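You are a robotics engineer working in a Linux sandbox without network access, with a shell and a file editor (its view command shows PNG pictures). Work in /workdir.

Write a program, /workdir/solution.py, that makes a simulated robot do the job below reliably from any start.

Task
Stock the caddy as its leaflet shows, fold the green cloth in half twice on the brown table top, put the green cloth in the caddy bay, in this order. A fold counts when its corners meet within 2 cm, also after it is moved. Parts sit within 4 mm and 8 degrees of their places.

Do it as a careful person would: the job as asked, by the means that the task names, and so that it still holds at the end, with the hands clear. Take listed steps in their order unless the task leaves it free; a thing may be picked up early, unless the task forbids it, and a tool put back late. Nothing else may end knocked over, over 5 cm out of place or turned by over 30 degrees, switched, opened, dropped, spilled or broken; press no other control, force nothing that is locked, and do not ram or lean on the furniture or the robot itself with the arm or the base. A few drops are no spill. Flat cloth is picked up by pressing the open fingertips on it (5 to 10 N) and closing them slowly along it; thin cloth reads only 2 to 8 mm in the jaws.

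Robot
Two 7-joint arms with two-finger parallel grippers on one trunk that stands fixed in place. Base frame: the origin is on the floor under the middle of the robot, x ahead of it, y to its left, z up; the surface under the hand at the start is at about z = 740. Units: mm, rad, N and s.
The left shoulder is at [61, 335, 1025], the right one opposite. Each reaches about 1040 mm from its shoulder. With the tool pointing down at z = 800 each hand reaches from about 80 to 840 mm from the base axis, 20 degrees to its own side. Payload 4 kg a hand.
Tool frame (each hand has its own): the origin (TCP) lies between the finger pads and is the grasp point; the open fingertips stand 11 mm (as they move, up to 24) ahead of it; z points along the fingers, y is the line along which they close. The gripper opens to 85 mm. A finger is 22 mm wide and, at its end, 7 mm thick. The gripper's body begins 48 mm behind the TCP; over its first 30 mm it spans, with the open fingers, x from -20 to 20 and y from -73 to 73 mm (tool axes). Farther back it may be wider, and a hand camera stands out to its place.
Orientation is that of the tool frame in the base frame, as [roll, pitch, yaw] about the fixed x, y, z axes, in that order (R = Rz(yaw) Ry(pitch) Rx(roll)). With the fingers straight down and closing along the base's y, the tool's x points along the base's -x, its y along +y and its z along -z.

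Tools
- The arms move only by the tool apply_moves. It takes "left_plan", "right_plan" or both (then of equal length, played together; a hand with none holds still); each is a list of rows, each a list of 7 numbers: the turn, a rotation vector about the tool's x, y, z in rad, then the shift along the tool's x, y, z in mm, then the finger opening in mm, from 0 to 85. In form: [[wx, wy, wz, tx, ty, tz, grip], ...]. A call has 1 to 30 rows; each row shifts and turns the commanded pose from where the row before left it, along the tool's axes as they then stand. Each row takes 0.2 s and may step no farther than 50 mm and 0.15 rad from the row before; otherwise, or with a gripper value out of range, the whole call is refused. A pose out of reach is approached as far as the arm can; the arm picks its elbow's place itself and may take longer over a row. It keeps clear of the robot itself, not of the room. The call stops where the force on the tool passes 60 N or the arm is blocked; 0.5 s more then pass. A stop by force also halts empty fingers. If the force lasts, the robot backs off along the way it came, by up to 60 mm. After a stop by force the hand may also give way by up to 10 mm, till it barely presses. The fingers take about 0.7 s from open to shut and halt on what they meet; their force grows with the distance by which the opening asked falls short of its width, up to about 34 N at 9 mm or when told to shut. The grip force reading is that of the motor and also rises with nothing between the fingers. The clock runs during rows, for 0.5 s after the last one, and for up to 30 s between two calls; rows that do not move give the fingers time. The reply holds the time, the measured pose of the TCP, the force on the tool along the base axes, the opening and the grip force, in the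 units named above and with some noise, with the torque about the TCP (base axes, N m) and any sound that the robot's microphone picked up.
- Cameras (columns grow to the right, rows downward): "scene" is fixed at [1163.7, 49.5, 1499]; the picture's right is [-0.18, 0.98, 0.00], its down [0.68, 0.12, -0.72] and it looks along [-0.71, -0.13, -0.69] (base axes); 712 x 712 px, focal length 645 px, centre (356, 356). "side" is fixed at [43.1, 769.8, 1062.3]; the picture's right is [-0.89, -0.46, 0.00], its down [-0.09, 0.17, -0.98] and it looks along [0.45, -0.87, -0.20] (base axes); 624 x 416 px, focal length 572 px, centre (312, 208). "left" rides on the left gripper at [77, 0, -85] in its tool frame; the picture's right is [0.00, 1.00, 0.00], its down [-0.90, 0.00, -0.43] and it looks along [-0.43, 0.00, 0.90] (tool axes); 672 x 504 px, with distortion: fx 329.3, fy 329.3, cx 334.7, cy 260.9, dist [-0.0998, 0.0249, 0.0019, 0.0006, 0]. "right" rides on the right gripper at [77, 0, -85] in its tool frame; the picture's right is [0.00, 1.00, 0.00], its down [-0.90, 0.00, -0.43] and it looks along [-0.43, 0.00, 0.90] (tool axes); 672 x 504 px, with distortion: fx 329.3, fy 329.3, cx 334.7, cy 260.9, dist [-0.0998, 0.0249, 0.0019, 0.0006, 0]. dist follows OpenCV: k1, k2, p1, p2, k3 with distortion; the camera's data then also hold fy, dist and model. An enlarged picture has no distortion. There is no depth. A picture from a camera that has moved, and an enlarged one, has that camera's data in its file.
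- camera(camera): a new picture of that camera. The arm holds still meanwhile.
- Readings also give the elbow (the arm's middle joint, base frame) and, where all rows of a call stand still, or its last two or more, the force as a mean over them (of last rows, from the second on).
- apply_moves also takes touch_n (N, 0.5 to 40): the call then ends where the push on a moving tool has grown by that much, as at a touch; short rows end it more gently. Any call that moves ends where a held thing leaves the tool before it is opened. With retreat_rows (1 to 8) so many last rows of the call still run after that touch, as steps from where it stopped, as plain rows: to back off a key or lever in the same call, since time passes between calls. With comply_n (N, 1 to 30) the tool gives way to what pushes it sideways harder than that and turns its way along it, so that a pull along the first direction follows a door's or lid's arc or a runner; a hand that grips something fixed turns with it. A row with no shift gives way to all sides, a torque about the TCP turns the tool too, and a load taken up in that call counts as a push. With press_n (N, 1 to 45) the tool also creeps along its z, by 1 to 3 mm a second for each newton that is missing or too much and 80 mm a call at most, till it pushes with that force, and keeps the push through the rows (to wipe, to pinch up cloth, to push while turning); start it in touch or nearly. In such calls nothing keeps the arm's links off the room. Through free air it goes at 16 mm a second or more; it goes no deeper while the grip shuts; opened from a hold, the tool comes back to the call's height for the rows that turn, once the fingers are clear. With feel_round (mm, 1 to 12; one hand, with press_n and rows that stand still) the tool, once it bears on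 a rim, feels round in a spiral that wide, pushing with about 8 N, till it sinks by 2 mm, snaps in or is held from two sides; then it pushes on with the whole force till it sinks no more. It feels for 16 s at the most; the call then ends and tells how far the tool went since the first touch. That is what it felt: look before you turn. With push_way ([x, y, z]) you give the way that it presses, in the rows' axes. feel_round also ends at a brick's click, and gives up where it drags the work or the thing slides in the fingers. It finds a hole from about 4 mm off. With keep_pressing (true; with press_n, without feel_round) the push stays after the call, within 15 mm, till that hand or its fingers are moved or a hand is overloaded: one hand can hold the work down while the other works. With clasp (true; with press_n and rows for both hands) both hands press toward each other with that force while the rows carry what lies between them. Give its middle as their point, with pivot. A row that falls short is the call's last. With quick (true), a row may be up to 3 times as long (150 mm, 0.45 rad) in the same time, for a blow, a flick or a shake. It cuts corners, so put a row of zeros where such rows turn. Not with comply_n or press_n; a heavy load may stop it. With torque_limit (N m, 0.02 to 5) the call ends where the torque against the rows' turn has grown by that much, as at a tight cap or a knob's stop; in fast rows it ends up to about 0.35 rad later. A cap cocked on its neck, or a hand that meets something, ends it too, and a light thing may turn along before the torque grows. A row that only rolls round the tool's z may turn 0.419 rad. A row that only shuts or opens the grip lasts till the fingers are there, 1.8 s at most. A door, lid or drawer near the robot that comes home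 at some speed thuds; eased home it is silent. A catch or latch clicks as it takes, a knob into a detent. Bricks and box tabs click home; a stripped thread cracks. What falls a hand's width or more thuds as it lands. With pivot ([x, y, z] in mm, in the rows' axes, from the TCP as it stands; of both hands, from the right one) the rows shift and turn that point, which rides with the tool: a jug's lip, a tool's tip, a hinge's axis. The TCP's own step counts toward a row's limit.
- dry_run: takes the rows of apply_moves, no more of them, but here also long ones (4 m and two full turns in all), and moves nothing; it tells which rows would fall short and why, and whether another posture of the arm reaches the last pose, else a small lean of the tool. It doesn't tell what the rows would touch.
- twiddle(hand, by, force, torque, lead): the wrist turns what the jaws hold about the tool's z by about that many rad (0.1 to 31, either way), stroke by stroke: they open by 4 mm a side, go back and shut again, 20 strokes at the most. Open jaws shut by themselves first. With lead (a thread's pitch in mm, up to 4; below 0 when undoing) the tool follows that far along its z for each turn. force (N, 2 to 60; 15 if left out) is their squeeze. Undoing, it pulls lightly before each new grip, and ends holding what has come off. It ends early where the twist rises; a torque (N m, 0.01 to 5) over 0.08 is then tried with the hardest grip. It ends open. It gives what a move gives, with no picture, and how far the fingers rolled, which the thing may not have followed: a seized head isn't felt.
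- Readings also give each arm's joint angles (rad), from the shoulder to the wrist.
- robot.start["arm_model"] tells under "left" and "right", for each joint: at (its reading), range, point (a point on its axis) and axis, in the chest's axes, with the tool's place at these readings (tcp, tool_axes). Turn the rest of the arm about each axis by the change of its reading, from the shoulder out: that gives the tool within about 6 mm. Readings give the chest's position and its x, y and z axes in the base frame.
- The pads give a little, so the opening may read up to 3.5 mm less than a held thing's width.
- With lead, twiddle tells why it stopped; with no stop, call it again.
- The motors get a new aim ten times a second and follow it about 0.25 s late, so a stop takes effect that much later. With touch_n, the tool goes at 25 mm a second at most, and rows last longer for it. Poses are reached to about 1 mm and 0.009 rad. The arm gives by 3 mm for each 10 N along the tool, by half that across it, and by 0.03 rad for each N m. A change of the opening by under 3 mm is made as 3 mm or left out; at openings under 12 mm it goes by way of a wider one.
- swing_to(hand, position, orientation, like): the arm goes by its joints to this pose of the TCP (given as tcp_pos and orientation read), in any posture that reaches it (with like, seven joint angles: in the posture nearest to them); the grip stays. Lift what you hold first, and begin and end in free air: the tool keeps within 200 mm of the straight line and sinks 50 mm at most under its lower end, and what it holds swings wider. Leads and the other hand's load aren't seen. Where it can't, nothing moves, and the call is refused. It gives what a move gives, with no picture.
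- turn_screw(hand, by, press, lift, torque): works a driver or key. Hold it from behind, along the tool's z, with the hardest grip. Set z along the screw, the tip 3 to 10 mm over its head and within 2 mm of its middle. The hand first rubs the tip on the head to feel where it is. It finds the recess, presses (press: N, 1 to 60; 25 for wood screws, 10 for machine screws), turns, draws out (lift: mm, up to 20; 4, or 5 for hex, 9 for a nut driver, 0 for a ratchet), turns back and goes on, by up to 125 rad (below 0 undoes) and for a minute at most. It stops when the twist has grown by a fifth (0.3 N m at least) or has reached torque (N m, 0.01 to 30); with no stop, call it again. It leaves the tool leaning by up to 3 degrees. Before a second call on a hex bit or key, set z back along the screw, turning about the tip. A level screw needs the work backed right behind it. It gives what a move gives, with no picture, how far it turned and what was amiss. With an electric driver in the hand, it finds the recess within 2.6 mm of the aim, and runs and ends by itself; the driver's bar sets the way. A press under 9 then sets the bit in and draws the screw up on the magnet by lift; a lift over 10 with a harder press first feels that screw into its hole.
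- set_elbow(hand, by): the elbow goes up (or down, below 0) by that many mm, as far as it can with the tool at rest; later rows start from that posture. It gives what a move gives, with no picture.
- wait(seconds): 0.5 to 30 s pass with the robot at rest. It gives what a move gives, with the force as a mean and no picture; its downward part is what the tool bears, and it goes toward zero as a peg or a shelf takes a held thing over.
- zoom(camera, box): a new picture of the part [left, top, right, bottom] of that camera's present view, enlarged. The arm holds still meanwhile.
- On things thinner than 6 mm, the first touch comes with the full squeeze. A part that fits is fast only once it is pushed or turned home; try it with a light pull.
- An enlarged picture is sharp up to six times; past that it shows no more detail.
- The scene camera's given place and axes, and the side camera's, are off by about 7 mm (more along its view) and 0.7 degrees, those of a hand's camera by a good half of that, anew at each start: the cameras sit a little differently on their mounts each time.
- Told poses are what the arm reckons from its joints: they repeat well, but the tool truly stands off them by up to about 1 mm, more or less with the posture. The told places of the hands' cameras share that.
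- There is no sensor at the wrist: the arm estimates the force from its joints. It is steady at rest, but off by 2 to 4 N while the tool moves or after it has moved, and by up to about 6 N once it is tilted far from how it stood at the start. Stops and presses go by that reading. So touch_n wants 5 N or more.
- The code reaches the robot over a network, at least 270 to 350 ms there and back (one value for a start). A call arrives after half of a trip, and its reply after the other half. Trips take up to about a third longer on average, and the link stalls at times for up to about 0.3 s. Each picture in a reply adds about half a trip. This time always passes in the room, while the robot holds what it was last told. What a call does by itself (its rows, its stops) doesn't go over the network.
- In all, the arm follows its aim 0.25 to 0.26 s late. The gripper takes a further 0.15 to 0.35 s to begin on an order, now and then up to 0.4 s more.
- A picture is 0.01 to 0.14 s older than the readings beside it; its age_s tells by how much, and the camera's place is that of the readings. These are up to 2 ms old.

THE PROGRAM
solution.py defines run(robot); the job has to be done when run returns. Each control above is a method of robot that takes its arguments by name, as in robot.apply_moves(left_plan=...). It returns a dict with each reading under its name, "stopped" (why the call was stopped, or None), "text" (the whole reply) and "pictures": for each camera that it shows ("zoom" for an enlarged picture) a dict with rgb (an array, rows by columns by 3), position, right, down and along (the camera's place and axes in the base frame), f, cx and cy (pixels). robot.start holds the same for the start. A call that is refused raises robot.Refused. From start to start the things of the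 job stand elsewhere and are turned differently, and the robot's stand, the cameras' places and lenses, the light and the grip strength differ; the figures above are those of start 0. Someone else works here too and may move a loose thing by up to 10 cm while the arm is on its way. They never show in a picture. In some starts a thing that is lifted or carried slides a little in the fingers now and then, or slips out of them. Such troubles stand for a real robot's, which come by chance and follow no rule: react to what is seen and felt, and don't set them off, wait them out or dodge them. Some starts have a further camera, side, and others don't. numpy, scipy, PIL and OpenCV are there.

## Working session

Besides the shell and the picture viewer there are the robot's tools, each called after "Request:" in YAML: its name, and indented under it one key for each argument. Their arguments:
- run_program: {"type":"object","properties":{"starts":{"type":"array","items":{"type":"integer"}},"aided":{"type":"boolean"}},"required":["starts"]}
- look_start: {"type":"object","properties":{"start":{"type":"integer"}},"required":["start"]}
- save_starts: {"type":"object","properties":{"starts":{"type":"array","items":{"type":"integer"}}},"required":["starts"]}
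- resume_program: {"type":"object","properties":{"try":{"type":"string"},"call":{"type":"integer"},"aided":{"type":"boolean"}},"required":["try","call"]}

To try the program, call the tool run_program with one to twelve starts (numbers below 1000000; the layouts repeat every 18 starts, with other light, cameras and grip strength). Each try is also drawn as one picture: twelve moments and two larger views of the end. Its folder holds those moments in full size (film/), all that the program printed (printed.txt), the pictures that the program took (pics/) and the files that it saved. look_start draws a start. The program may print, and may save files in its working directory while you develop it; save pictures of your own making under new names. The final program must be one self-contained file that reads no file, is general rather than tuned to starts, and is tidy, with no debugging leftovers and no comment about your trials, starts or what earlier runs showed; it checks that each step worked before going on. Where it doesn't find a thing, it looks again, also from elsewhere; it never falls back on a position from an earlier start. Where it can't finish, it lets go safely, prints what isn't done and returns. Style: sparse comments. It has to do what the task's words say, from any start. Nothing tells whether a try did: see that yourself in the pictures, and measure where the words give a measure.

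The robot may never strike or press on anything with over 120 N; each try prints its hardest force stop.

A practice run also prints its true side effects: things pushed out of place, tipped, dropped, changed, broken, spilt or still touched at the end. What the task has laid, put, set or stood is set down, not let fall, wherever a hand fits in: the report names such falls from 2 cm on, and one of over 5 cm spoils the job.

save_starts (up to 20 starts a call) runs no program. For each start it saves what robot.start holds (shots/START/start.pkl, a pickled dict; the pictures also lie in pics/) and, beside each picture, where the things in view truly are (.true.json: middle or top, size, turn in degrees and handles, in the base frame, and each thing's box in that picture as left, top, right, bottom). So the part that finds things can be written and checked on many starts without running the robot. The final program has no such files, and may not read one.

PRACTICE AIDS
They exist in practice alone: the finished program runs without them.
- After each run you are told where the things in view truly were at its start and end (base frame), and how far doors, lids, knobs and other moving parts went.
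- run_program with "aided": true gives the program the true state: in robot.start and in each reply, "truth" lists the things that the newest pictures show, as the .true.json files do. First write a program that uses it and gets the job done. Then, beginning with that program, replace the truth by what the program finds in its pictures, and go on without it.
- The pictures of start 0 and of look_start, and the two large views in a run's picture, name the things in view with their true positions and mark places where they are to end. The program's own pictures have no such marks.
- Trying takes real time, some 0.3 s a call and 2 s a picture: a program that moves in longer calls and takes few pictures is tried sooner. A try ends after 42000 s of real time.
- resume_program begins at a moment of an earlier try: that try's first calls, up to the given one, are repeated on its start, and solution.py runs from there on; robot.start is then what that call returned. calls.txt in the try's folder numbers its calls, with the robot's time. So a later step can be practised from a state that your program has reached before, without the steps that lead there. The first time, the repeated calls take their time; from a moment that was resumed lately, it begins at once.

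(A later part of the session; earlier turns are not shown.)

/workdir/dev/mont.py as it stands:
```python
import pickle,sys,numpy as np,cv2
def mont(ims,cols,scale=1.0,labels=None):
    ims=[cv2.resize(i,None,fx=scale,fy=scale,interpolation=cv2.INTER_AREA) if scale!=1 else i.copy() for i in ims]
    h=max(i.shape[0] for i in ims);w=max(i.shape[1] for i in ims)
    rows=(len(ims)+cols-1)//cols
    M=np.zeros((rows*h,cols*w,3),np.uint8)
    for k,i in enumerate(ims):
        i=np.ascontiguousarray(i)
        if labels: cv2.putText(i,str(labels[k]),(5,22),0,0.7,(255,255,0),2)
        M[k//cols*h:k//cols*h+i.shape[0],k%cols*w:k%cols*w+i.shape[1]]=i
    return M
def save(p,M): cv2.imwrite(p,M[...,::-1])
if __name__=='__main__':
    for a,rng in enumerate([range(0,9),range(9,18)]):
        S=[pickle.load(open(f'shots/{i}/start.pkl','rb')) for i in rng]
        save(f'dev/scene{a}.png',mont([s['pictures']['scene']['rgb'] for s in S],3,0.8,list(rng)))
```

```bash
cd /workdir; cat src/e_arm.py; cat src/h_main.py
```

```text
# ---------------------------------------------------------------- the arms

DOWN = np.diag([-1.0, 1.0, -1.0])
LEVEL = np.zeros(3)
CRUISE = 895.0


def attitude(yaw, lean=LEVEL):
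    """Tool axes: fingers down, turned by yaw, then tipped so that the hand's body leans along `lean` (rad)."""
    return rotation(np.cross(Z, lean)) @ rotation(yaw * Z) @ DOWN


def yaw_and_lean(axes):
    flat = at(-axes[:, 2], 0)
    lean = flat / max(np.linalg.norm(flat), 1e-9) * np.arctan2(np.linalg.norm(flat), -axes[2, 2])
    return angle_of((rotation(-np.cross(Z, lean)) @ axes @ DOWN)[:, 0]), lean


class Arm:
    """One arm. A pose is [x, y, z, yaw, lean (3), grip]; waypoints are dicts that change some of it."""
    WRIST, REACH = 310.0, 716.0

    def __init__(self, rig, name):
        self.rig, self.name = rig, name
        self.model = rig.robot.start['arm_model'][name]
        self.chest = np.array(rig.reading['chest position'], float)
        self.shoulder = self.joints(self.model['at'])[2][1] + self.chest
        self.home = np.array([380, np.sign(self.shoulder[1]) * 480, 1020])
        self.mount, self.grip = np.zeros(6), 85.0

    def read(self, key):
        return np.array(self.rig.reading[f'{self.name}_{key}'], float)

    @property
    def position(self):
        return self.read('tcp_pos')

    @property
    def axes(self):
        return Rotation.from_euler('xyz', self.read('orientation')).as_matrix()

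    @property
    def width(self):
        return float(self.read('grip_width'))

    def to_wrist(self, position, lean=LEVEL):
        return position - self.WRIST * attitude(0, lean)[:, 2] - self.shoulder

    def roll(self, position, yaw, lean=LEVEL):
        """The yaw counted from the arm's own plane. The last joint cannot pass 0."""
        return (yaw - angle_of(self.to_wrist(position, lean))) % (2 * np.pi)

    def reaches(self, position, yaw, lean=LEVEL):
        return (np.linalg.norm(self.to_wrist(position, lean)) < self.REACH
                and 0.5 < self.roll(position, yaw, lean) < 2 * np.pi - 0.5)

    def pulled_in(self, position, lean=LEVEL):
        """The nearest place at this height that is well within reach."""
        wrist = self.to_wrist(position, lean)
        room = np.sqrt((self.REACH - 10) ** 2 - wrist[2] ** 2)
        return position - unit(at(wrist, 0)) * max(0, np.hypot(*wrist[:2]) - room)

    def pose(self):
        yaw, lean = yaw_and_lean(self.axes)
        return self.changed(np.r_[self.position, yaw, lean, self.grip], dict(yaw=yaw))

    def changed(self, pose, waypoint):
        """A `yaw` is reached the way round that the last joint allows, `axes` the shortest way."""
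        yaw, lean, grip = waypoint.get('yaw', pose[3]), waypoint.get('lean', pose[4:7]), waypoint.get('grip', pose[7])
        if 'axes' in waypoint:
            yaw, lean = yaw_and_lean(waypoint['axes'])
        position = np.array(waypoint.get('to', pose[:3]), float) + waypoint.get('by', 0)
        if 'tip' in waypoint:
            position = waypoint['tip'] - attitude(yaw, lean)[:, 2] * tip_reach(grip)
        position[2] = waypoint.get('z', position[2])
        if 'yaw' in waypoint:
            return np.r_[position, angle_of(self.to_wrist(position, lean)) + self.roll(position, yaw, lean), lean, grip]
        return np.r_[position, pose[3] + wrap(yaw - pose[3]), lean, grip]

    def go(self, *waypoints, **options):
        return self.rig.go({self: waypoints}, **options)

    def joints(self, angles):
        """Tool place and axes, and the joints' points and axes, from the chest."""
        turn, shift, points, axes = np.eye(3), np.zeros(3), [], []
        for point, axis, change in zip(self.model['point'], self.model['axis'], np.subtract(angles, self.model['at'])):
            point, axis = np.array(point), unit(np.array(axis))
            points.append(turn @ point + shift)
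            axes.append(turn @ axis)
            step = rotation(axis * change)
            shift, turn = turn @ (point - step @ point) + shift, turn @ step
        return (turn @ self.model['tcp'] + shift, turn @ np.array(self.model['tool_axes']).T,
                np.array(points), np.array(axes))

    def swing(self, position):
        """Goes there with the elbow straight up, the posture that `roll` and `reaches` reckon with."""
        goal = attitude(np.pi + np.sign(self.read('joint angles')[6]) * np.pi / 2)
        angles = np.array([np.sign(self.model['axis'][0][2]) * angle_of(self.to_wrist(position)), 0.7, 0, 1.4, 0, 1, 0])
        for _ in range(80):
            tcp, tool, points, axes = self.joints(angles)
            miss = np.r_[(position - self.chest - tcp) / 300, Rotation.from_matrix(goal @ tool.T).as_rotvec()]
            jacobian = np.r_[np.cross(axes, tcp - points).T / 300, axes.T] * [1, 1, 0, 1, 1, 1, 1]
            step = jacobian.T @ np.linalg.solve(jacobian @ jacobian.T + 1e-3 * np.eye(6), miss)
            angles += step / max(1, abs(step).max() / 0.4)
        self.rig.call('swing_to', hand=self.name, position=position.tolist(), like=wrap(angles).tolist(),
                      orientation=Rotation.from_matrix(goal).as_euler('xyz').tolist())

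    def look(self):
        picture = self.rig.robot.camera(camera=self.name)['pictures'][self.name]
        keep(self, picture)  #dev
        return View(picture, self.mount, self.width)

    def vantage(self, target, yaw, height):
        """Where the TCP goes for the camera to see the target from that high, clear of the fingers."""
        return self.pulled_in(at(target, TABLE + height - 85) + heading(yaw) * (77 - 0.2 * height))

    def fly(self, position, yaw, lean=LEVEL, **more):
        """Goes there over everything that stands on the table."""
        here, height = self.pose(), max(position[2], CRUISE)
        self.go(dict(to=self.pulled_in(at(here, max(here[2], CRUISE)), here[4:7])),
                dict(to=self.pulled_in(at(position, height), lean), yaw=yaw, lean=lean, **more), dict(to=position))

    def look_at(self, target, yaw, height):
        position = self.vantage(target, yaw, height)
        roll = self.roll(position, yaw)
        self.fly(position, yaw + np.clip(roll, 0.55, 2 * np.pi - 0.55) - roll)
        return self.look()

    def park(self):
        self.fly(self.home, np.pi, grip=85)

    def withdraw(self):
        """Lowers what the hand still holds until it is borne, lets go, backs off and parks."""
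        if self.width > self.grip + 1.2 and self.position[2] > 800:
            self.go(dict(z=TABLE + 30), touch_n=8, step=10)
        if self.position[2] < CRUISE:
            lean = self.pose()[4:7]
            self.rig.play({self: [[0] * 6 + [min(self.width + 25, 85)]] * 4})
            with suppress(Mishap):
                self.go(dict(by=-40 * self.axes[:, 2], lean=0.8 * lean), dict(by=60 * Z, lean=0.6 * lean), step=20)
        if np.linalg.norm(self.position - self.home) > 20:
            self.park()


class Rig:
    def __init__(self, robot):
        self.robot, self.reading = robot, robot.start
        self.left, self.right = Arm(self, 'left'), Arm(self, 'right')

    def start_views(self):
        mounts = {arm.name: arm.mount for arm in (self.left, self.right)}
        return [View(picture, mounts.get(name), 85 if name in mounts else None)
                for name, picture in self.robot.start['pictures'].items()]

    def fixed_views(self):
        """New pictures of the cameras that stand in the room."""
        return [View(self.robot.camera(camera=name)['pictures'][name])
                for name in self.robot.start['pictures'] if name not in HANDS]

    def withdraw(self):
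        self.left.withdraw()
        self.right.withdraw()

    def call(self, control, **arguments):
        try:
            self.reading = getattr(self.robot, control)(**arguments)
        except self.robot.Refused as refusal:
            raise Failed(f'{control} was refused: {refusal}') from None
        if self.reading['stopped']: note('STOP', self.reading['stopped'])  #dev
        return self.reading['stopped']

    def play(self, plans, **options):
        for arm, rows in plans.items():
            arm.grip = rows[-1][6]
        return self.call('apply_moves', **{f'{arm.name}_plan': np.array(rows, float).tolist()
                                           for arm, rows in plans.items()}, **options)

    def go(self, paths, step=45, turn=0.14, rest=0, **options):
        """Moves the arms together through their waypoints. With touch_n, tells whether a touch ended it."""
        poses = {arm: [arm.pose()] for arm in paths}
        for waypoints in zip(*paths.values()):
            legs = {arm: (poses[arm][-1], arm.changed(poses[arm][-1], w)) for arm, w in zip(paths, waypoints)}
            count = int(max(max(np.linalg.norm((b - a)[:3]) / step, np.linalg.norm((b - a)[3:7]) / turn)
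                            for a, b in legs.values())) + 1
            for arm, (a, b) in legs.items():
                poses[arm] += [np.r_[p[:7], b[7]] for p in np.linspace(a, b, count + 1)[1:]]
        rows = {}
        for arm, path in poses.items():
            path += path[-1:] * rest
            frames = [attitude(p[3], p[4:7]) for p in path]
            rows[arm] = [[*Rotation.from_matrix(f.T @ g).as_rotvec(), *f.T @ (q - p)[:3], q[7]]
                         for p, q, f, g in zip(path, path[1:], frames, frames[1:])]
        for first in range(0, len(path) - 1, 30):
            stopped = self.play({arm: rows[arm][first:first + 30] for arm in rows}, **options)
            if stopped and 'touch_n' in options:
                return True
            if stopped:
                raise Mishap(f'a move was stopped: {stopped}')
            for arm, path in poses.items():
                goal = path[min(first + 30, len(path) - 1)]
                turned = Rotation.from_matrix(arm.axes.T @ attitude(goal[3], goal[4:7])).magnitude()
                if np.linalg.norm(arm.position - goal[:3]) > 15 or turned > 0.1:
                    note('SHORT', goal, self.reading['text'])  #dev
                    raise Mishap(f'the {arm.name} hand fell short of a pose')
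        return False




def run(robot):
    rig = Rig(robot)
    stocking = Stocking(rig)
    folding = Folding(rig, stocking)
    steps = {'find the caddy': stocking.survey,
             **{f'seat the {part.name}': partial(stocking.stock, part) for part in stocking.parts},
             'fold the cloth once': folding.first_fold, 'fold it again': folding.second_fold,
             'lay it in the bay': folding.stow}
    for number, step in enumerate(steps.values()):
        note('STEP', list(steps)[number], 't', rig.reading['time_s'], 'wall', round(time.time() - T0))  #dev
        try:
            step()
        except Exception as failure:
            import traceback; note('ERR', repr(failure), traceback.format_exc()); rig.fixed_views()  #dev
            print(f'Stopped, because {failure}. Not done: {", ".join(list(steps)[number:])}.')
            break
    try:
        rig.withdraw()
    except Failed as failure:
        print(f'The hands could not be parked, because {failure}.')
```

```bash
cd /workdir; cat src/f_stock.py
```

```text
# ---------------------------------------------------------------- stocking

def hand_points(grip):
    """Points on the outside of the fingers, the gripper and its camera, in the tool frame."""
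    tip, half = tip_reach(grip), grip / 2
    points = [(x * wide, y * side, z) for x in (-1, 0, 1) for y in (-1, 1) for wide, side, z in (
        (11, half, tip), (11, half + 8, tip), (11, half + 11, tip - 18), (12, half + 16, tip - 35),
        (16, half + 27, tip - 48), (20, 63 + grip / 8, -52), (20, 63 + grip / 8, -80), (20, 30, -48))]
    points += [(*p[:2], z) for p in 45 * ring(12) for z in (-80, -120)]
    points += [(x, y, -72) for x in (45, 65, 95) for y in (-46, -23, 0, 23, 46)]
    return np.array(points, float)


def clearance(points, posts):
    """Least distance of the points from upright cylinders (place, radius, top)."""
    return min([np.maximum(np.hypot(*(points[:, :2] - place[:2]).T) - radius, points[:, 2] - top).min()
                for place, radius, top in posts] + [99.0])


def upright_tilt(axis):
    """How far the hand leans, away from its camera, when a part with this axis in the tool frame is upright."""
    return np.arctan2(axis[0], -axis[2])


def resting_tilt(axis):
    """The tilt at which the hand sets such a part down: upright if it can lean that far, else lying."""
    if abs(axis[1]) > 0.7:
        return 0.0
    tilt = upright_tilt(axis)
    return tilt if abs(tilt) < 0.7 else wrap(tilt + np.pi / 2, np.pi)


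class Stocking:
    """Finds the caddy and the parts and seats them, with the right hand. `held` is (foot, axis) in the tool frame."""
    LEEWAY = 18  # Room under a carried part: enough if it slides in the fingers, little to fall if it slips out.

    def __init__(self, rig):
        self.rig, self.arm, self.parts = rig, rig.right, leaflet_parts()
        self.caddy, self.held, self.span, self.misses = None, None, 0, 0

    def views_round(self, place):
        turns = (-1, 0, 1) if self.arm.pose()[3] < np.pi else (1, 0, -1)
        return [self.arm.look_at(place - 35 * k * Y, np.pi + k * np.pi / 2, 400) for k in turns]

    def survey(self):
        """Finds the caddy and the parts beside it, and sets the hand camera's mount by the caddy."""
        arm, views = self.arm, self.rig.start_views()
        self.rig.left.swing(self.rig.left.home)
        older = [view for view in views if view.mount is arm.mount]
        guess = spot_caddy(older) or spot_caddy(views)
        arm.swing(arm.vantage(guess.centre if guess else arm.position, np.pi, 400))
        for attempt in range(4):
            views = self.views_round((guess.centre if guess else at((560, -300 + 150 * attempt), 0)) + 95 * Y)
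            guess = spot_caddy(views)
            self.caddy = guess and fit_caddy(guess, views + older, (14, 8, 4, 3), arm.mount)
            if self.caddy:
                self.spot_parts(views)
                return
            arm.mount[:], older = 0, []
            guess = guess or spot_caddy(self.rig.fixed_views())
        raise Failed('the caddy was not found')

    def refit(self, views, guess=None):
        """Sharpens the caddy's place; tells whether the pictures show it where it was, or where guessed."""
        covers = [part.body(part.foot, part.axis, 3) for part in self.parts if part.foot is not None]
        caddy = fit_caddy(guess or self.caddy, views, (14, 8, 4, 3) if guess else (5, 3, 2), covers=covers)
        note('  caddy', caddy and caddy.point(-127, 0, 0) - self.caddy.point(-127, 0, 0))  #dev
        if caddy:
            self.caddy = caddy
            for part in self.parts:
                part.foot = caddy.point(*part.seat) if part.seated else part.foot
        return caddy is not None

    def find_caddy(self):
        for offset in (0, 150 * Y, -150 * Y):
            views = self.views_round(self.caddy.centre + offset)
            if self.refit(views, spot_caddy(views)):
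                return
        raise Failed('the caddy was not found again')

    def spot_parts(self, views):
        """Notes where the pictures show the parts that are still loose; gives those."""
        poses = {part: spot_part(views, part, self.caddy.floor) for part in self.parts if not part.seated}
        for part, pose in poses.items():
            part.foot, part.axis = pose or (part.foot, part.axis)
            told(self.rig, part, pose and pose[0], f'spot {pose and pose[1]}')  #dev
        return [part for part, pose in poses.items() if pose]

    def find(self, part):
        """Looks for the part where it was last seen, and then over the rest of the table."""
        places = [self.caddy.centre + offset for offset in (150 * Y, 0, 330 * Y, -200 * Y)]
        for place in places if part.foot is None else [part.foot, *places]:
            views = self.views_round(place)
            if not (self.refit(views) or self.refit(views, spot_caddy(views))):
                self.find_caddy()
            if part in self.spot_parts(views):
                return
        raise Failed(f'the {part.name} was not found')

    def posts(self, but):
        """What stands on the table and on the caddy."""
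        posts = [(self.caddy.point(*Caddy.PEG, 0), 8, Caddy.PEG_TOP)]
        for part in self.parts:
            if part is not but and part.foot is not None:
                top = part.body(part.foot, part.axis)[:, 2].max()
                posts += [(part.foot + k * part.height * part.axis, part.radius, top) for k in (0, 0.5, 1)]
        return posts

    def room(self, part, position, yaw, lean, grip):
        """How much room the hand has in this pose."""
        points = position + hand_points(grip) @ attitude(yaw, lean).T
        own = self.caddy.own(points)
        outside = (abs(own[:, :2]) - Caddy.HALF).max(1)
        inside = np.min([own[:, 0] - Caddy.BAY[0], Caddy.BAY[1] - own[:, 0], Caddy.BAY[2] - abs(own[:, 1])], 0)
        above = 2 * (own[:, 2] - np.where(own[:, 0] < Caddy.BAY[0] - 8, Caddy.BLOCK, Caddy.RIM))
        # The leaflet may stand right behind a far part, leaning back.
        behind = max(part.body(part.foot, part.axis, 8)[:, 0].max(), self.caddy.centre[0] + Caddy.HALF[0] + 20)
        return min(clearance(points, self.posts(part)), np.max([outside, inside, above], 0).min(),
                   (behind + 0.4 * (points[:, 2] - TABLE) - points[:, 0]).min())

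    def grasps(self, part):
        """Ways to take the part: the TCP's place, the yaw, the tilt and the span between the jaws."""
        across = 2 * part.radius
        if part.standing:
            for yaw, tilt in product(np.arange(24) * np.pi / 12, np.arange(-4, 5) * 0.15):
                yield part.foot + Z * (part.hold + tip_reach(across) * np.cos(tilt) + 11 * abs(tilt)), yaw, tilt, across
            return
        ways = list(product(range(0, 4, 1 if part.axis[2] < 0.25 else 2), np.arange(-2, 3) * 0.25, (0, -1, 1)))
        # To stand a lying part up the hand leans far over its top, and there is room for that only toward the right.
        for quarter, tilt, shift in ways + [(0, 0.95, 0)] * bool(part.axis[1] < -0.8):
            yaw, span = angle_of(part.axis) + quarter * np.pi / 2, part.height if quarter % 2 else across
            along = attitude(yaw, tilt * heading(yaw))[:, 2]
            tip = part.foot + part.axis * part.height / 2 + 8 * along + shift * (4 if quarter % 2 else 9) * heading(yaw)
            tip[2] = max(tip[2], part.body(part.foot, part.axis)[:, 2].min() + 5 + 11 * np.sin(abs(tilt)))
            yield tip - tip_reach(span) * along, yaw, tilt, span

    def best_grasp(self, part):
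        """The one with most room, or None. The hand leans only as far as the reach asks, or to stand the part up."""
        options = []
        for position, yaw, tilt, span in self.grasps(part):
            lean = tilt * heading(yaw)
            axis = part.axis @ attitude(yaw, lean)
            if self.arm.reaches(position + 60 * Z, yaw, lean) and -0.65 < resting_tilt(axis) < 0.9:
                room = self.room(part, position, yaw, lean, min(span + 18, 85))
                stands = -axis[2] > 0.78 and room > 4
                turn = abs(self.arm.roll(position, yaw, lean) - np.pi)
                merit = min(room, 20) + 40 * stands - 25 * abs(tilt) - 12 * (span == part.height) - turn
                options += [(merit, position, yaw, tilt, span)] * bool(room > 3)
        note('  grasp merit', options and round(max(o[0] for o in options)))  #dev
        return max(options, key=lambda o: o[0])[1:] if options else None

    def nudge(self, part):
        """Draws the part away from the caddy's walls with the shut fingertips on top of it."""
        arm, caddy, middle = self.arm, self.caddy, part.foot + 0.45 * part.height * part.axis
        own, top = caddy.own(middle)[:2], middle[2] + (0.55 * part.height if part.standing else part.radius)
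        high = part.body(part.foot, part.axis)[:, 2].max() + 25 - top
        out = own - np.clip(own, np.negative(Caddy.HALF), Caddy.HALF)
        way = unit(caddy.axes[:, :2] @ out if out.any() else at(caddy.bay - middle, 0))
        goal = at(middle, top + tip_reach(0))
        yaws = [yaw for yaw in angle_of(way) + np.arange(4) * np.pi / 2 if arm.reaches(goal + 65 * Z, yaw)]
        if not yaws:
            raise Failed(f'the {part.name} is out of reach')
        yaw = max(yaws, key=lambda a: min(self.room(part, goal, a, LEVEL, 0), 6) + 9 * abs(heading(a) @ way))
        arm.fly(goal + high * Z, yaw, grip=0)
        arm.go(dict(to=goal - 8 * Z), touch_n=6, step=3)
        note('nudge', arm.position - goal, arm.read('contact_force'), way)  #dev
        arm.go(dict(by=22 * way), dict(by=40 * Z), step=5)

    def seat_yaw(self, part):
        """The yaw with most room at the part's seat."""
        options = []
        for yaw in self.caddy.pose[2] + np.arange(0, 2 * np.pi, np.pi / 8):
            lean = upright_tilt(self.held[1]) * heading(yaw)
            position = self.caddy.point(*part.seat) - attitude(yaw, lean) @ self.held[0]
            if self.arm.reaches(position + 80 * Z, yaw, lean):
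                room = self.room(part, position, yaw, lean, 2 * part.radius + 14)
                inward = -heading(yaw) @ unit(self.caddy.centre - at(position, 0))
                options.append((min(room, 18) + 3 * inward - abs(self.arm.roll(position, yaw, lean) - np.pi), yaw))
        if not options:
            raise Mishap(f'the seat of the {part.name} is out of reach')
        return max(options)[1]

    def measure(self, view, part, reaches):
        """Sharpens the part's place; tells whether the picture shows it there."""
        mark = part.foot + part.mark_middle * part.axis

        def placing(x):
            axis = rotation(x[2] * Z) @ part.axis
            return mark + at(x, 0) - part.mark_middle * axis, axis

        swing = 0.01 if part.shows_axis else 1e-4
        foot, axis, agree = fit_part(view, part, placing, np.array([2, 2, swing]) * reaches[0], reaches)
        told(self.rig, part, foot, f'measure {agree:.2f} {evidence(view, part, foot, axis):.2f}')  #dev
        if agree > 0.3:
            part.foot, part.axis = foot, axis
        return agree > 0.3 and evidence(view, part, foot, axis) > 0.3

    def pick(self, part, position, yaw, tilt, span):
        arm, self.span = self.arm, span
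        lean, middle = tilt * heading(yaw), part.height / 2
        offset = position - part.foot - middle * part.axis
        above = Z * (part.body(part.foot, part.axis)[:, 2].max() + 18 + tip_reach(self.span) - position[2])
        arm.fly(arm.pulled_in(at(position, CRUISE), lean), yaw, lean, grip=min(self.span + 18, 85))
        for reaches in ((9, 5, 2.5), (4, 2.5, 1.5)):
            if not self.measure(arm.look(), part, reaches):
                raise Mishap(f'the {part.name} is not where it was')
            position = part.foot + middle * part.axis + offset
            arm.go(dict(to=position + above))
        if arm.go(dict(to=position + above - 10 * Z), dict(to=position), touch_n=12):
            raise Mishap(f'the hand met something on its way to the {part.name}')
        arm.go(dict(grip=self.span - 7), rest=2)
        note('grip', part.name, arm.width, arm.read('finger_force'), 'tilt', round(tilt, 2), 'yaw', round(yaw, 2))  #dev
        if not self.holding():
            raise Mishap(f'the {part.name} is not in the jaws')
        view = arm.look()
        self.measure(view, part, (3, 2, 1.5))
        self.note_held(view, part)

    def holding(self):
        return -4.5 < self.arm.width - self.span < 4

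    def note_held(self, view, part):
        self.held = (part.foot - self.arm.position) @ self.arm.axes, part.axis @ self.arm.axes
        part.in_camera = view.local(part.foot), part.axis @ view.pose()[1]

    def in_hand(self, view, part):
        """Notes how the part now sits in the jaws: as before, unless the picture clearly shows that it slid."""
        if not self.holding():
            raise Mishap(f'the {part.name} slipped')
        (eye, axes), grasp, across = view.pose(), self.arm.position, self.arm.axes[:, 1]
        foot, axis = eye + axes @ part.in_camera[0], axes @ part.in_camera[1]

        def fit(sunk, tipped):
            def placing(x):
                turn = rotation((tipped + x[2]) * part.shows_axis * across)
                return grasp + turn @ (foot - grasp) - (sunk + x[0]) * Z + x[1] * np.cross(across, Z), turn @ axis
            return fit_part(view, part, placing, np.array([4, 3, 0.05]), (3, 2, 1.5))

        now = fit(0, 0)
        for tips in ([0], np.arange(-3, 4) * 0.1)[:1 + part.shows_axis]:
            if now[2] < 0.7:
                best = max((fit(sunk, tipped) for sunk in range(0, 21, 3) for tipped in tips),
                           key=lambda f: f[2] - np.linalg.norm(f[0] - foot) / 200)
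                now = best if best[2] > now[2] + 0.15 else now
        note('  in hand', (now[0] - foot) @ self.arm.axes, 57 * (now[1] - axis), round(now[2], 2), self.arm.width)  #dev
        part.foot, part.axis = now[:2] if now[2] > 0.7 and np.linalg.norm(now[0] - foot) > 2 else (foot, axis)
        told(self.rig, part, part.foot, 'held')  #dev
        self.note_held(view, part)

    def ground(self, part, points):
        """The least height at which to pass each of these places."""
        over_caddy = (abs(self.caddy.own(points)[..., :2]) < np.add(Caddy.HALF, 12)).all(-1)
        heights = np.where(over_caddy, Caddy.RIM + self.LEEWAY, TABLE + 9)
        for place, radius, top in self.posts(part):
            near = np.linalg.norm((points - place)[..., :2], axis=-1) < radius + 11
            heights = np.maximum(heights, (top + self.LEEWAY) * near)
        return heights

    def carry(self, part, foot, yaw, tilt):
        """Takes the held part's foot to that place by the lowest way: straight, or round by the bay."""
        arm, lean = self.arm, tilt * heading(yaw)
        start = arm.pose()
        end = arm.changed(start, dict(to=foot - attitude(yaw, lean) @ self.held[0], yaw=yaw, lean=lean))
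        core = np.linspace(self.held[0], self.held[0] + part.height * self.held[1], 5)
        points, shares = np.r_[hand_points(self.span), part.body(*self.held), core], np.linspace(0, 1, 41)[:, None]

        def route(bow, turned):
            poses = start + (end - start) * np.where(np.arange(8) < 3, shares, np.minimum(shares / turned, 1))
            poses[:, :3] += bow * np.sin(np.pi * shares ** 1.5) * self.caddy.axes[:, 0]
            way = np.array([at(p, 0) + points @ attitude(p[3], p[4:7]).T for p in poses])
            poses[:, 2] = maximum_filter1d((self.ground(part, way) - way[..., 2]).max(1), 9)
            return poses[::4]

        def cost(poses):
            legs = np.diff(poses, axis=0)
            rows = np.maximum(np.linalg.norm(legs[:, :3], axis=1) / 35, np.linalg.norm(legs[:, 3:7], axis=1) / 0.14)
            reached = all(arm.reaches(p[:3], p[3], p[4:7]) for p in poses[1:-1])
            return not reached, rows @ (poses[1:, 2] - TABLE - np.linalg.norm(self.held[0]) + 10) ** 2

        poses = min((route(*way) for way in product((0, 40, 80, 120, 160), (0.5, 1))), key=cost)
        note('  route', *(poses[:, 2] - TABLE - np.linalg.norm(self.held[0])).astype(int))  #dev
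        arm.go(*[dict(to=p[:3], yaw=p[3], lean=p[4:7]) for p in (*poses, end)], step=35)

    def line_up(self, part):
        """Brings the part over its seat, until a picture shows both as they were thought to be."""
        confirmed = False
        for _ in range(5):
            held, above = self.held, self.caddy.point(*part.seat[:2], max(part.entry, Caddy.RIM) + self.LEEWAY)
            self.carry(part, above, self.seat_yaw(part), upright_tilt(held[1]))
            view = self.arm.look()
            self.in_hand(view, part)
            if not (self.refit([view]) or confirmed):
                self.find_caddy()
                confirmed = dist(self.caddy.point(*part.seat), above) < 2
            elif (np.linalg.norm(self.held[0] - held[0]) < 4
                  and abs(upright_tilt(self.held[1]) - upright_tilt(held[1])) < 0.07):
                return
        raise Mishap(f'the {part.name} could not be lined up with its seat')

    def insert(self, part):
        arm, seat = self.arm, self.caddy.point(*part.seat)
        goal, depth = seat - arm.axes @ self.held[0], part.entry - seat[2]
        arm.go(dict(to=goal + Z * (depth + 5)))
        touched = arm.go(dict(to=goal + Z * (depth + 3)), dict(to=goal), touch_n=8, step=4)
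        note('  down', touched, arm.position - goal, arm.read('contact_force'))  #dev
        if touched and arm.position[2] - goal[2] > 5:
            self.rig.play({arm: [[0] * 6 + [arm.grip]] * 3}, press_n=10, feel_round=3,
                          push_way=(-Z @ arm.axes).tolist())
            note('  felt', arm.position - goal)  #dev
        return arm.position[2] - goal[2] < min(depth - 4, 12)

    def release(self, part):
        part.foot, part.axis = self.arm.position + self.arm.axes @ self.held[0], self.arm.axes @ self.held[1]
        self.held = None
        self.arm.go(dict(grip=min(self.span + 12, 85)))
        self.arm.go(dict(by=Z * (part.height - part.hold + 25)))

    def set_in_bay(self, part):
        """Sets the held part down in the bay: upright if it can be, else lying with its top toward the right."""
        middle, tilt = self.caddy.bay, resting_tilt(self.held[1])
        axes = {yaw: attitude(yaw, tilt * heading(yaw)) @ self.held[1] for yaw in np.pi * np.linspace(1.5, 0.5, 5)}
        yaw = min(axes, key=lambda a: (not self.arm.reaches(middle + 90 * Z, a, tilt * heading(a)),
                                       round(2 * axes[a][1])))
        foot = middle - at(part.height / 2 * axes[yaw], part.body(np.zeros(3), axes[yaw])[:, 2].min())
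        self.carry(part, foot + 40 * Z, yaw, tilt)
        self.arm.go(dict(by=-20 * Z))
        self.arm.go(dict(by=-24 * Z), touch_n=7, step=4)
        self.release(part)

    def sits(self, view, part):
        self.refit([view])
        seat = self.caddy.point(*part.seat)
        foot, _, agree = fit_part(view, part, lambda x: (seat + x, Z), np.array([4, 4, 0.7]), (3, 2, 1.5))
        told(self.rig, part, foot, f'sits {agree:.2f} {foot - seat}')  #dev
        return agree > 0.4 and dist(foot, seat) < 4 and -9 < foot[2] - seat[2] < 6

    def advance(self, part):
        """One round with the part: stands it up if it has fallen over, else seats it. Tells whether it then sits."""
        if dist(part.foot, self.caddy.point(*part.seat)) < 10:
            if self.sits(self.arm.look_at(part.foot, self.caddy.pose[2] + np.pi, 240), part):
                return True
        grasp = self.best_grasp(part)
        self.misses += 1
        if grasp is None or self.misses % 3 == 0:
            self.nudge(part)
            return False
        self.pick(part, *grasp)
        self.misses = 0
        if not part.standing:
            self.set_in_bay(part)
            return False
        for _ in range(3):
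            self.line_up(part)
            if self.insert(part):
                self.release(part)
                return self.sits(self.arm.look(), part)
        raise Mishap(f'the {part.name} does not go into its seat')

    def let_go(self, part):
        """Frees the hand after a mishap; a part that it still holds is set down first."""
        if self.held is not None and self.holding():
            self.set_in_bay(part)
        self.held = None
        self.arm.go(dict(grip=min(self.span + 18, 85)))

    def stock(self, part):
        for attempt in range(14):
            try:
                if attempt or part.foot is None:
                    self.let_go(part)
                    self.find(part)
                if self.advance(part):
                    part.seated, part.foot, part.axis = True, self.caddy.point(*part.seat), Z
                    return
            except Mishap as mishap:
                note('MISHAP', mishap)  #dev
                self.arm.look(); self.rig.fixed_views()  #dev
                continue
        self.let_go(part)
        raise Failed(f'the {part.name} could not be seated')
```

```bash
cd /workdir; cat dev/sheet.py; python3 - <<'E'
import cv2, numpy as np
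ims=[cv2.imread(f'runs/038_start337/pics/{n}_right.png') for n in ['011','014','021','024','026','029','037','040','043','045','050','060','068','077','088','212'] if n!='212']
ims=[cv2.resize(i,(448,336)) for i in ims]
while len(ims)%4: ims.append(np.zeros_like(ims[0]))
cv2.imwrite('dev/a.png',np.vstack([np.hstack(ims[i:i+4]) for i in range(0,len(ims),4)]))
E
```

```text
import sys, glob, cv2, numpy as np
d, out, n = sys.argv[1], sys.argv[2], int(sys.argv[3])
fs = [f for f in sorted(glob.glob(d + '/pics/*.png')) if ('left' in f or 'right' in f) and '/000_' not in f][:n]
ims = []
for f in fs:
    im = cv2.resize(cv2.imread(f), (252, 189), interpolation=cv2.INTER_AREA)
    cv2.putText(im, f.split('/')[-1][:-4], (4, 16), 0, 0.5, (0, 0, 255), 2)
    ims.append(im)
while len(ims) % 6: ims.append(np.zeros_like(ims[0]))
cv2.imwrite(out, np.vstack([np.hstack(ims[i:i + 6]) for i in range(0, len(ims), 6)]))
```

View /workdir/dev/a.png

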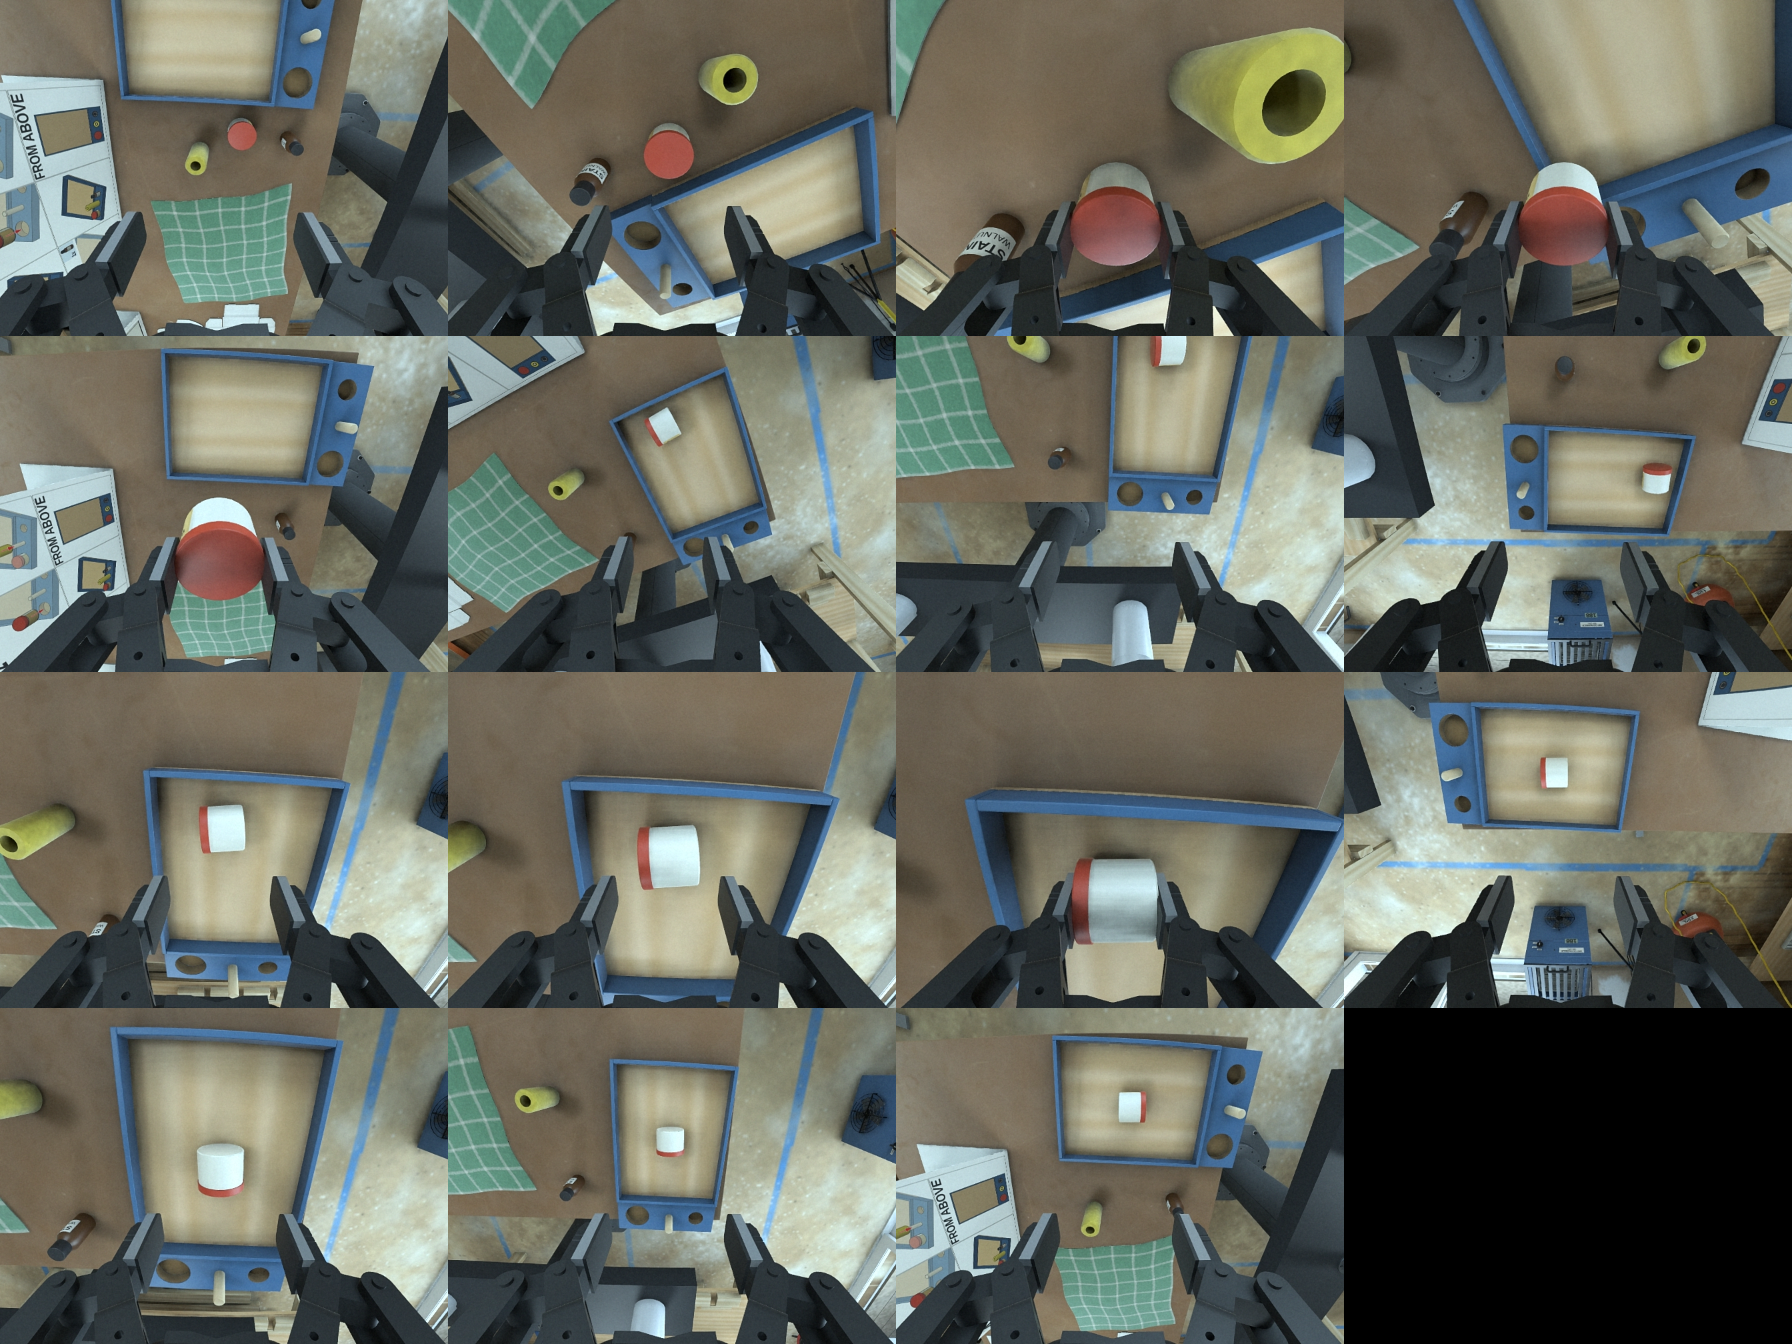

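```bash
cd /workdir; cat dev/data.py dev/shim.py dev/x13.py dev/build.sh; echo; for f in $(ls runs/0[12-3]*_*/log.txt); do n=$(grep -A1 "^   held" $f | grep -c "caddy None"); [ $n -gt 0 ] && echo -n "$(dirname $f | cut -c6-):$n "; done; echo; ls runs/0[12-3]*_*/log.txt | wc -l
```

```text
import json,glob,pickle,numpy as np,cv2,sys,os
np.set_printoptions(precision=2,suppress=True,linewidth=200)
sys.path.insert(0,'/workdir/dev')
from mont import mont,save
def src(*names):
    g={}
    for f in sorted(glob.glob('/workdir/src/[a-y]_*.py')):
        if not names or os.path.basename(f)[0] in names: exec(compile(open(f).read(),f,'exec'),g)
    return g
def truth(i):
    T={}
    for f in sorted(glob.glob(f'/workdir/shots/{i}/pics/*.true.json')):
        for t in json.load(open(f))['things']: T[t['name']]=t
    return T
def start(i): return pickle.load(open(f'/workdir/shots/{i}/start.pkl','rb'))
def load(f):
    j=json.load(open(f[:-4]+'.json')); p={k:(np.array(v) if isinstance(v,list) else v) for k,v in j.items()}
    p['rgb']=cv2.imread(f)[...,::-1].copy(); return p
def kept(run):
    K=pickle.load(open(f'/workdir/runs/{run}/kept.pkl','rb'))
    F=[f for f in sorted(glob.glob(f'/workdir/runs/{run}/pics/*.png')) if '/000_' not in f and (f.endswith('left.png') or f.endswith('right.png'))]
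    for k,f in zip(K,F): k['pic']['rgb']=cv2.imread(f)[...,::-1].copy(); k['file']=f
    return K[:len(F)]
# ---- dev shim
import builtins, time, pickle
np.set_printoptions(precision=1, suppress=True, linewidth=200)
LOG = open('log.txt', 'w'); T0 = time.time(); KEPT = []; _TR = {}
def note(*a): builtins.print(*a, file=LOG, flush=True)
def TRUTH(rig):
    for t in rig.reading.get('truth') or []: _TR[t['name']] = t
    return _TR
def keep(arm, picture):
    KEPT.append(dict(hand=arm.name, pic={k: v for k, v in picture.items() if k != 'rgb'}, mount=arm.mount.copy(), width=arm.width,
                     pos=arm.position, axes=arm.axes, time=arm.rig.reading['time_s'], truth={k: v for k, v in TRUTH(arm.rig).items() if 'mailer' not in k}))
    pickle.dump(KEPT, open('kept.pkl', 'wb'))
def told(rig, part, foot, tag):
    t = TRUTH(rig).get(part.name)
    if t: note('  ', tag, part.name[:6], 'pic', len(KEPT) - 1, 'err', None if foot is None else foot + part.axis * part.height / 2 - t['centre'], 'tilt', t.get('tilt'), 't', rig.reading['time_s'])
LAY={0: [440, 133, 1047], 1: [513, 178, 1006], 2: [452, 84, 1089], 3: [518, 167, 1016], 4: [451, 91, 1085], 5: [507, 197, 997], 6: [376, 18, 991], 7: [498, 218, 982], 8: [450, 91, 1073], 9: [456, 56, 983], 10: [453, 77, 1071], 11: [376, -6, 1084], 12: [534, 100, 1018], 13: [375, 29, 1032], 14: [512, 181, 1012], 15: [432, 159, 1090], 16: [453, 82, 1039], 17: [376, 10, 1022]}
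def layout(robot):
    p=np.array(robot.start['left_tcp_pos']); return min(LAY,key=lambda k:np.linalg.norm(p-LAY[k]))
def true_corners(rig): return np.array(TRUTH(rig)['green cloth']['own_corners'])
def gaps(rig, tag):
    if 'green cloth' not in TRUTH(rig): return note(tag, 't', rig.reading['time_s'])
    C = true_corners(rig); t = TRUTH(rig)['green cloth']
    note(tag, C.astype(int).tolist(), np.array([np.linalg.norm(C[i]-C[j]) for i, j in [(0,1),(3,2),(0,3),(1,2),(0,2),(1,3)]]).round().astype(int), t['top_z'], t['lies_open'], 't', rig.reading['time_s'], 'wall', round(time.time()-T0))
def peek(rig, P, half=170, cam='scene'):
    pic = rig.robot.start['pictures'].get(cam)
    if pic is None: return
    v = View(pic); u = v.project(P); k = half * v.focal[0] / v.local(P)[2]; H, W = pic['rgb'].shape[:2]
    box = [int(max(0, u[0]-k)), int(max(0, u[1]-k)), int(min(W, u[0]+k)), int(min(H, u[1]+k))]
    if box[2] - box[0] > 20 and box[3] - box[1] > 20: rig.robot.zoom(camera=cam, box=box)
CAD = {0:(570,-308),1:(617,-214),2:(559,-338),3:(586,-272),4:(513,-364),5:(610,-221),6:(521,-358),7:(538,-224),8:(556,-333),9:(604,-321),10:(553,-318),11:(550,-361),12:(587,-319),13:(600,-366),14:(668,-265),15:(571,-253),16:(568,-298),17:(545,-367)}
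def layout(rig): return min(CAD, key=lambda k: dist(CAD[k], TRUTH(rig)['blue caddy']['centre']))
def AIDED(rig): return 'green cloth' in TRUTH(rig)
def nadir(arm, p, yaw, tag):
    if not np.isfinite(p).all(): return
    arm.fly(at(p, TABLE + 115) + 77 * heading(yaw), yaw); arm.look(); note(tag, len(KEPT) - 1, p.round(1).tolist())
def flap(rig, tag):
    if AIDED(rig):
        arm = rig.right; note('FLAP', tag, ((true_corners(rig) - arm.position) @ arm.axes - 24 * Z).round().astype(int).tolist())
_run = run
def run(robot):
    k = layout(Rig(robot)); Folding.INSET = (33, 41)[(k + k // 6) % 2]; note('VAR', k, Folding.INSET)
    _run(robot)
#!/bin/bash
# build.sh exp.py : dev build
cd /workdir; cat src/[a-y]_*.py dev/shim.py "$@" > solution.py; python3 -m pyflakes solution.py 2>/dev/null | head; python3 -c "compile(open('solution.py').read(),'s','exec')"

012_start32:1 013_start39:4 014_start54:1 016_start93:1 017_start112:1 020_start128:1 020_start131:1 022_start167:2 022_start169:70 022_start178:2 023_start193:1 038_start337:1 
200
```

```bash
cd /workdir; for s in 330 332 336 339; do echo == $s; grep -E "STEP|MISHAP|STOP|caddy None|nudge|grip |tilt [1-9]" runs/038_start$s/log.txt | cut -c1-130 | grep -v "force on the tool changed"; done
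```

```text
== 330
STEP find the caddy t 0.0 wall 0
STEP seat the filler tub t 26.1 wall 103
grip filler tub 48.8 21.6 tilt 0.0 yaw 3.67
STEP seat the roller sleeve t 48.7 wall 197
grip roller sleeve 34.4 26.4 tilt 0.0 yaw 5.76
STOP stopped in row 20 (right hand): the held thing left the tool; the commanded pose is now the measured one
MISHAP a move was stopped: stopped in row 20 (right hand): the held thing left the tool; the commanded pose is now the measured on
grip roller sleeve 34.0 26.8 tilt 0.0 yaw 3.14
STEP seat the stain bottle t 109.1 wall 477
grip stain bottle 28.8 27.6 tilt 0.0 yaw 3.4
   measure 0.97 0.93 stain  pic 22 err [-1.1  0.1  0. ] tilt 1 t 121.7
STOP stopped in row 11 (right hand): the held thing left the tool; the commanded pose is now the measured one
MISHAP a move was stopped: stopped in row 11 (right hand): the held thing left the tool; the commanded pose is now the measured on
   spot [ 0.1 -1.   0. ] stain  pic 26 err [-0.8 -3.  -0.5] tilt 90 t 139.0
   measure 0.98 0.84 stain  pic 27 err [-1.3  0.5 -0.5] tilt 90 t 146.2
   measure 0.98 0.82 stain  pic 28 err [-1.3  0.5 -0.5] tilt 90 t 148.0
grip stain bottle 28.8 26.7 tilt 0.95 yaw -1.48
   measure 1.15 0.68 stain  pic 29 err [-0.9  0.1  0.5] tilt 90 t 154.7
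grip stain bottle 28.8 24.3 tilt 0.0 yaw 3.14
STEP fold the cloth once t 205.0 wall 913
STEP fold it again t 268.4 wall 1531
STEP lay it in the bay t 328.8 wall 2231
  caddy None
  caddy None
== 332
STEP find the caddy t 0.0 wall 0
STEP seat the filler tub t 26.4 wall 76
MISHAP the filler tub is not where it was
grip filler tub 48.1 17.4 tilt 0.0 yaw 3.67
STEP seat the roller sleeve t 74.4 wall 253
grip roller sleeve 33.5 21.9 tilt 0.0 yaw 3.4
STEP seat the stain bottle t 99.2 wall 352
grip stain bottle 28.9 19.9 tilt 0.0 yaw 5.5
STEP fold the cloth once t 125.9 wall 458
STEP fold it again t 189.3 wall 947
STEP lay it in the bay t 252.7 wall 1671
  caddy None
  caddy None
== 336
STEP find the caddy t 0.0 wall 0
STEP seat the filler tub t 26.3 wall 75
grip filler tub 48.8 21.9 tilt 0.0 yaw 3.67
STEP seat the roller sleeve t 49.4 wall 161
grip roller sleeve 34.4 21.6 tilt 0.0 yaw 3.4
STOP stopped in row 13 (right hand): the held thing left the tool; the commanded pose is now the measured one
MISHAP a move was stopped: stopped in row 13 (right hand): the held thing left the tool; the commanded pose is now the measured on
grip roller sleeve 33.5 22.0 tilt 0.0 yaw 3.14
   held roller pic 18 err [0.  0.2 0.3] tilt 1 t 98.0
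STEP seat the stain bottle t 110.2 wall 398
grip stain bottle 28.8 22.3 tilt 0.0 yaw 3.4
STOP stopped in row 8 (right hand): the held thing left the tool; the commanded pose is now the measured one
MISHAP a move was stopped: stopped in row 8 (right hand): the held thing left the tool; the commanded pose is now the measured one
grip stain bottle 28.8 22.0 tilt 0.0 yaw 3.14
STEP fold the cloth once t 165.3 wall 605
STEP fold it again t 234.3 wall 1146
STEP lay it in the bay t 295.3 wall 1825
== 339
STEP find the caddy t 0.0 wall 0
   spot [0. 0. 1.] stain  pic 2 err [ 0.5 -2.4 -1. ] tilt 5 t 25.9
STEP seat the filler tub t 25.9 wall 100
grip filler tub 48.0 18.2 tilt 0.0 yaw 3.67
STEP seat the roller sleeve t 51.0 wall 203
grip roller sleeve 34.3 24.9 tilt 0.0 yaw 3.67
STEP seat the stain bottle t 77.6 wall 337
   measure 0.80 0.92 stain  pic 13 err [-0.2 -1.6 -1. ] tilt 5 t 83.4
   measure 0.93 0.92 stain  pic 14 err [-0.6 -1.6 -1. ] tilt 5 t 85.1
grip stain bottle 29.5 24.7 tilt 0.15 yaw 3.14
   measure 0.94 0.91 stain  pic 15 err [-0.6 -0.8 -1. ] tilt 4 t 92.4
STOP stopped in row 22 (right hand): the held thing left the tool; the commanded pose is now the measured one
MISHAP a move was stopped: stopped in row 22 (right hand): the held thing left the tool; the commanded pose is now the measured on
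   spot [-1.  -0.2  0. ] stain  pic 19 err [ 0.3 -1.1 -0.5] tilt 90 t 111.9
   measure 0.57 0.49 stain  pic 20 err [ 0.5  0.4 -0.5] tilt 90 t 116.1
   measure 0.55 0.34 stain  pic 21 err [ 0.7  0.2 -0.5] tilt 90 t 118.0
grip stain bottle 28.8 18.9 tilt 0.0 yaw -2.97
   measure 0.57 0.04 stain  pic 22 err [ 0.1  0.9 -0.5] tilt 90 t 124.8
   spot [ 0. -1.  0.] stain  pic 25 err [ 0.3  0.4 -0.5] tilt 90 t 146.7
   measure 0.98 0.91 stain  pic 26 err [ 0.3  1.2 -0.5] tilt 90 t 153.7
   measure 0.98 0.86 stain  pic 27 err [ 0.1  1.1 -0.5] tilt 90 t 155.5
grip stain bottle 28.8 19.2 tilt 0.95 yaw -1.57
   measure 0.94 0.81 stain  pic 28 err [-0.6  0.9  0.5] tilt 90 t 162.1
grip stain bottle 28.8 20.1 tilt 0.0 yaw 3.4
STEP fold the cloth once t 212.6 wall 948
STEP fold it again t 277.8 wall 1648
STEP lay it in the bay t 340.0 wall 2377
```

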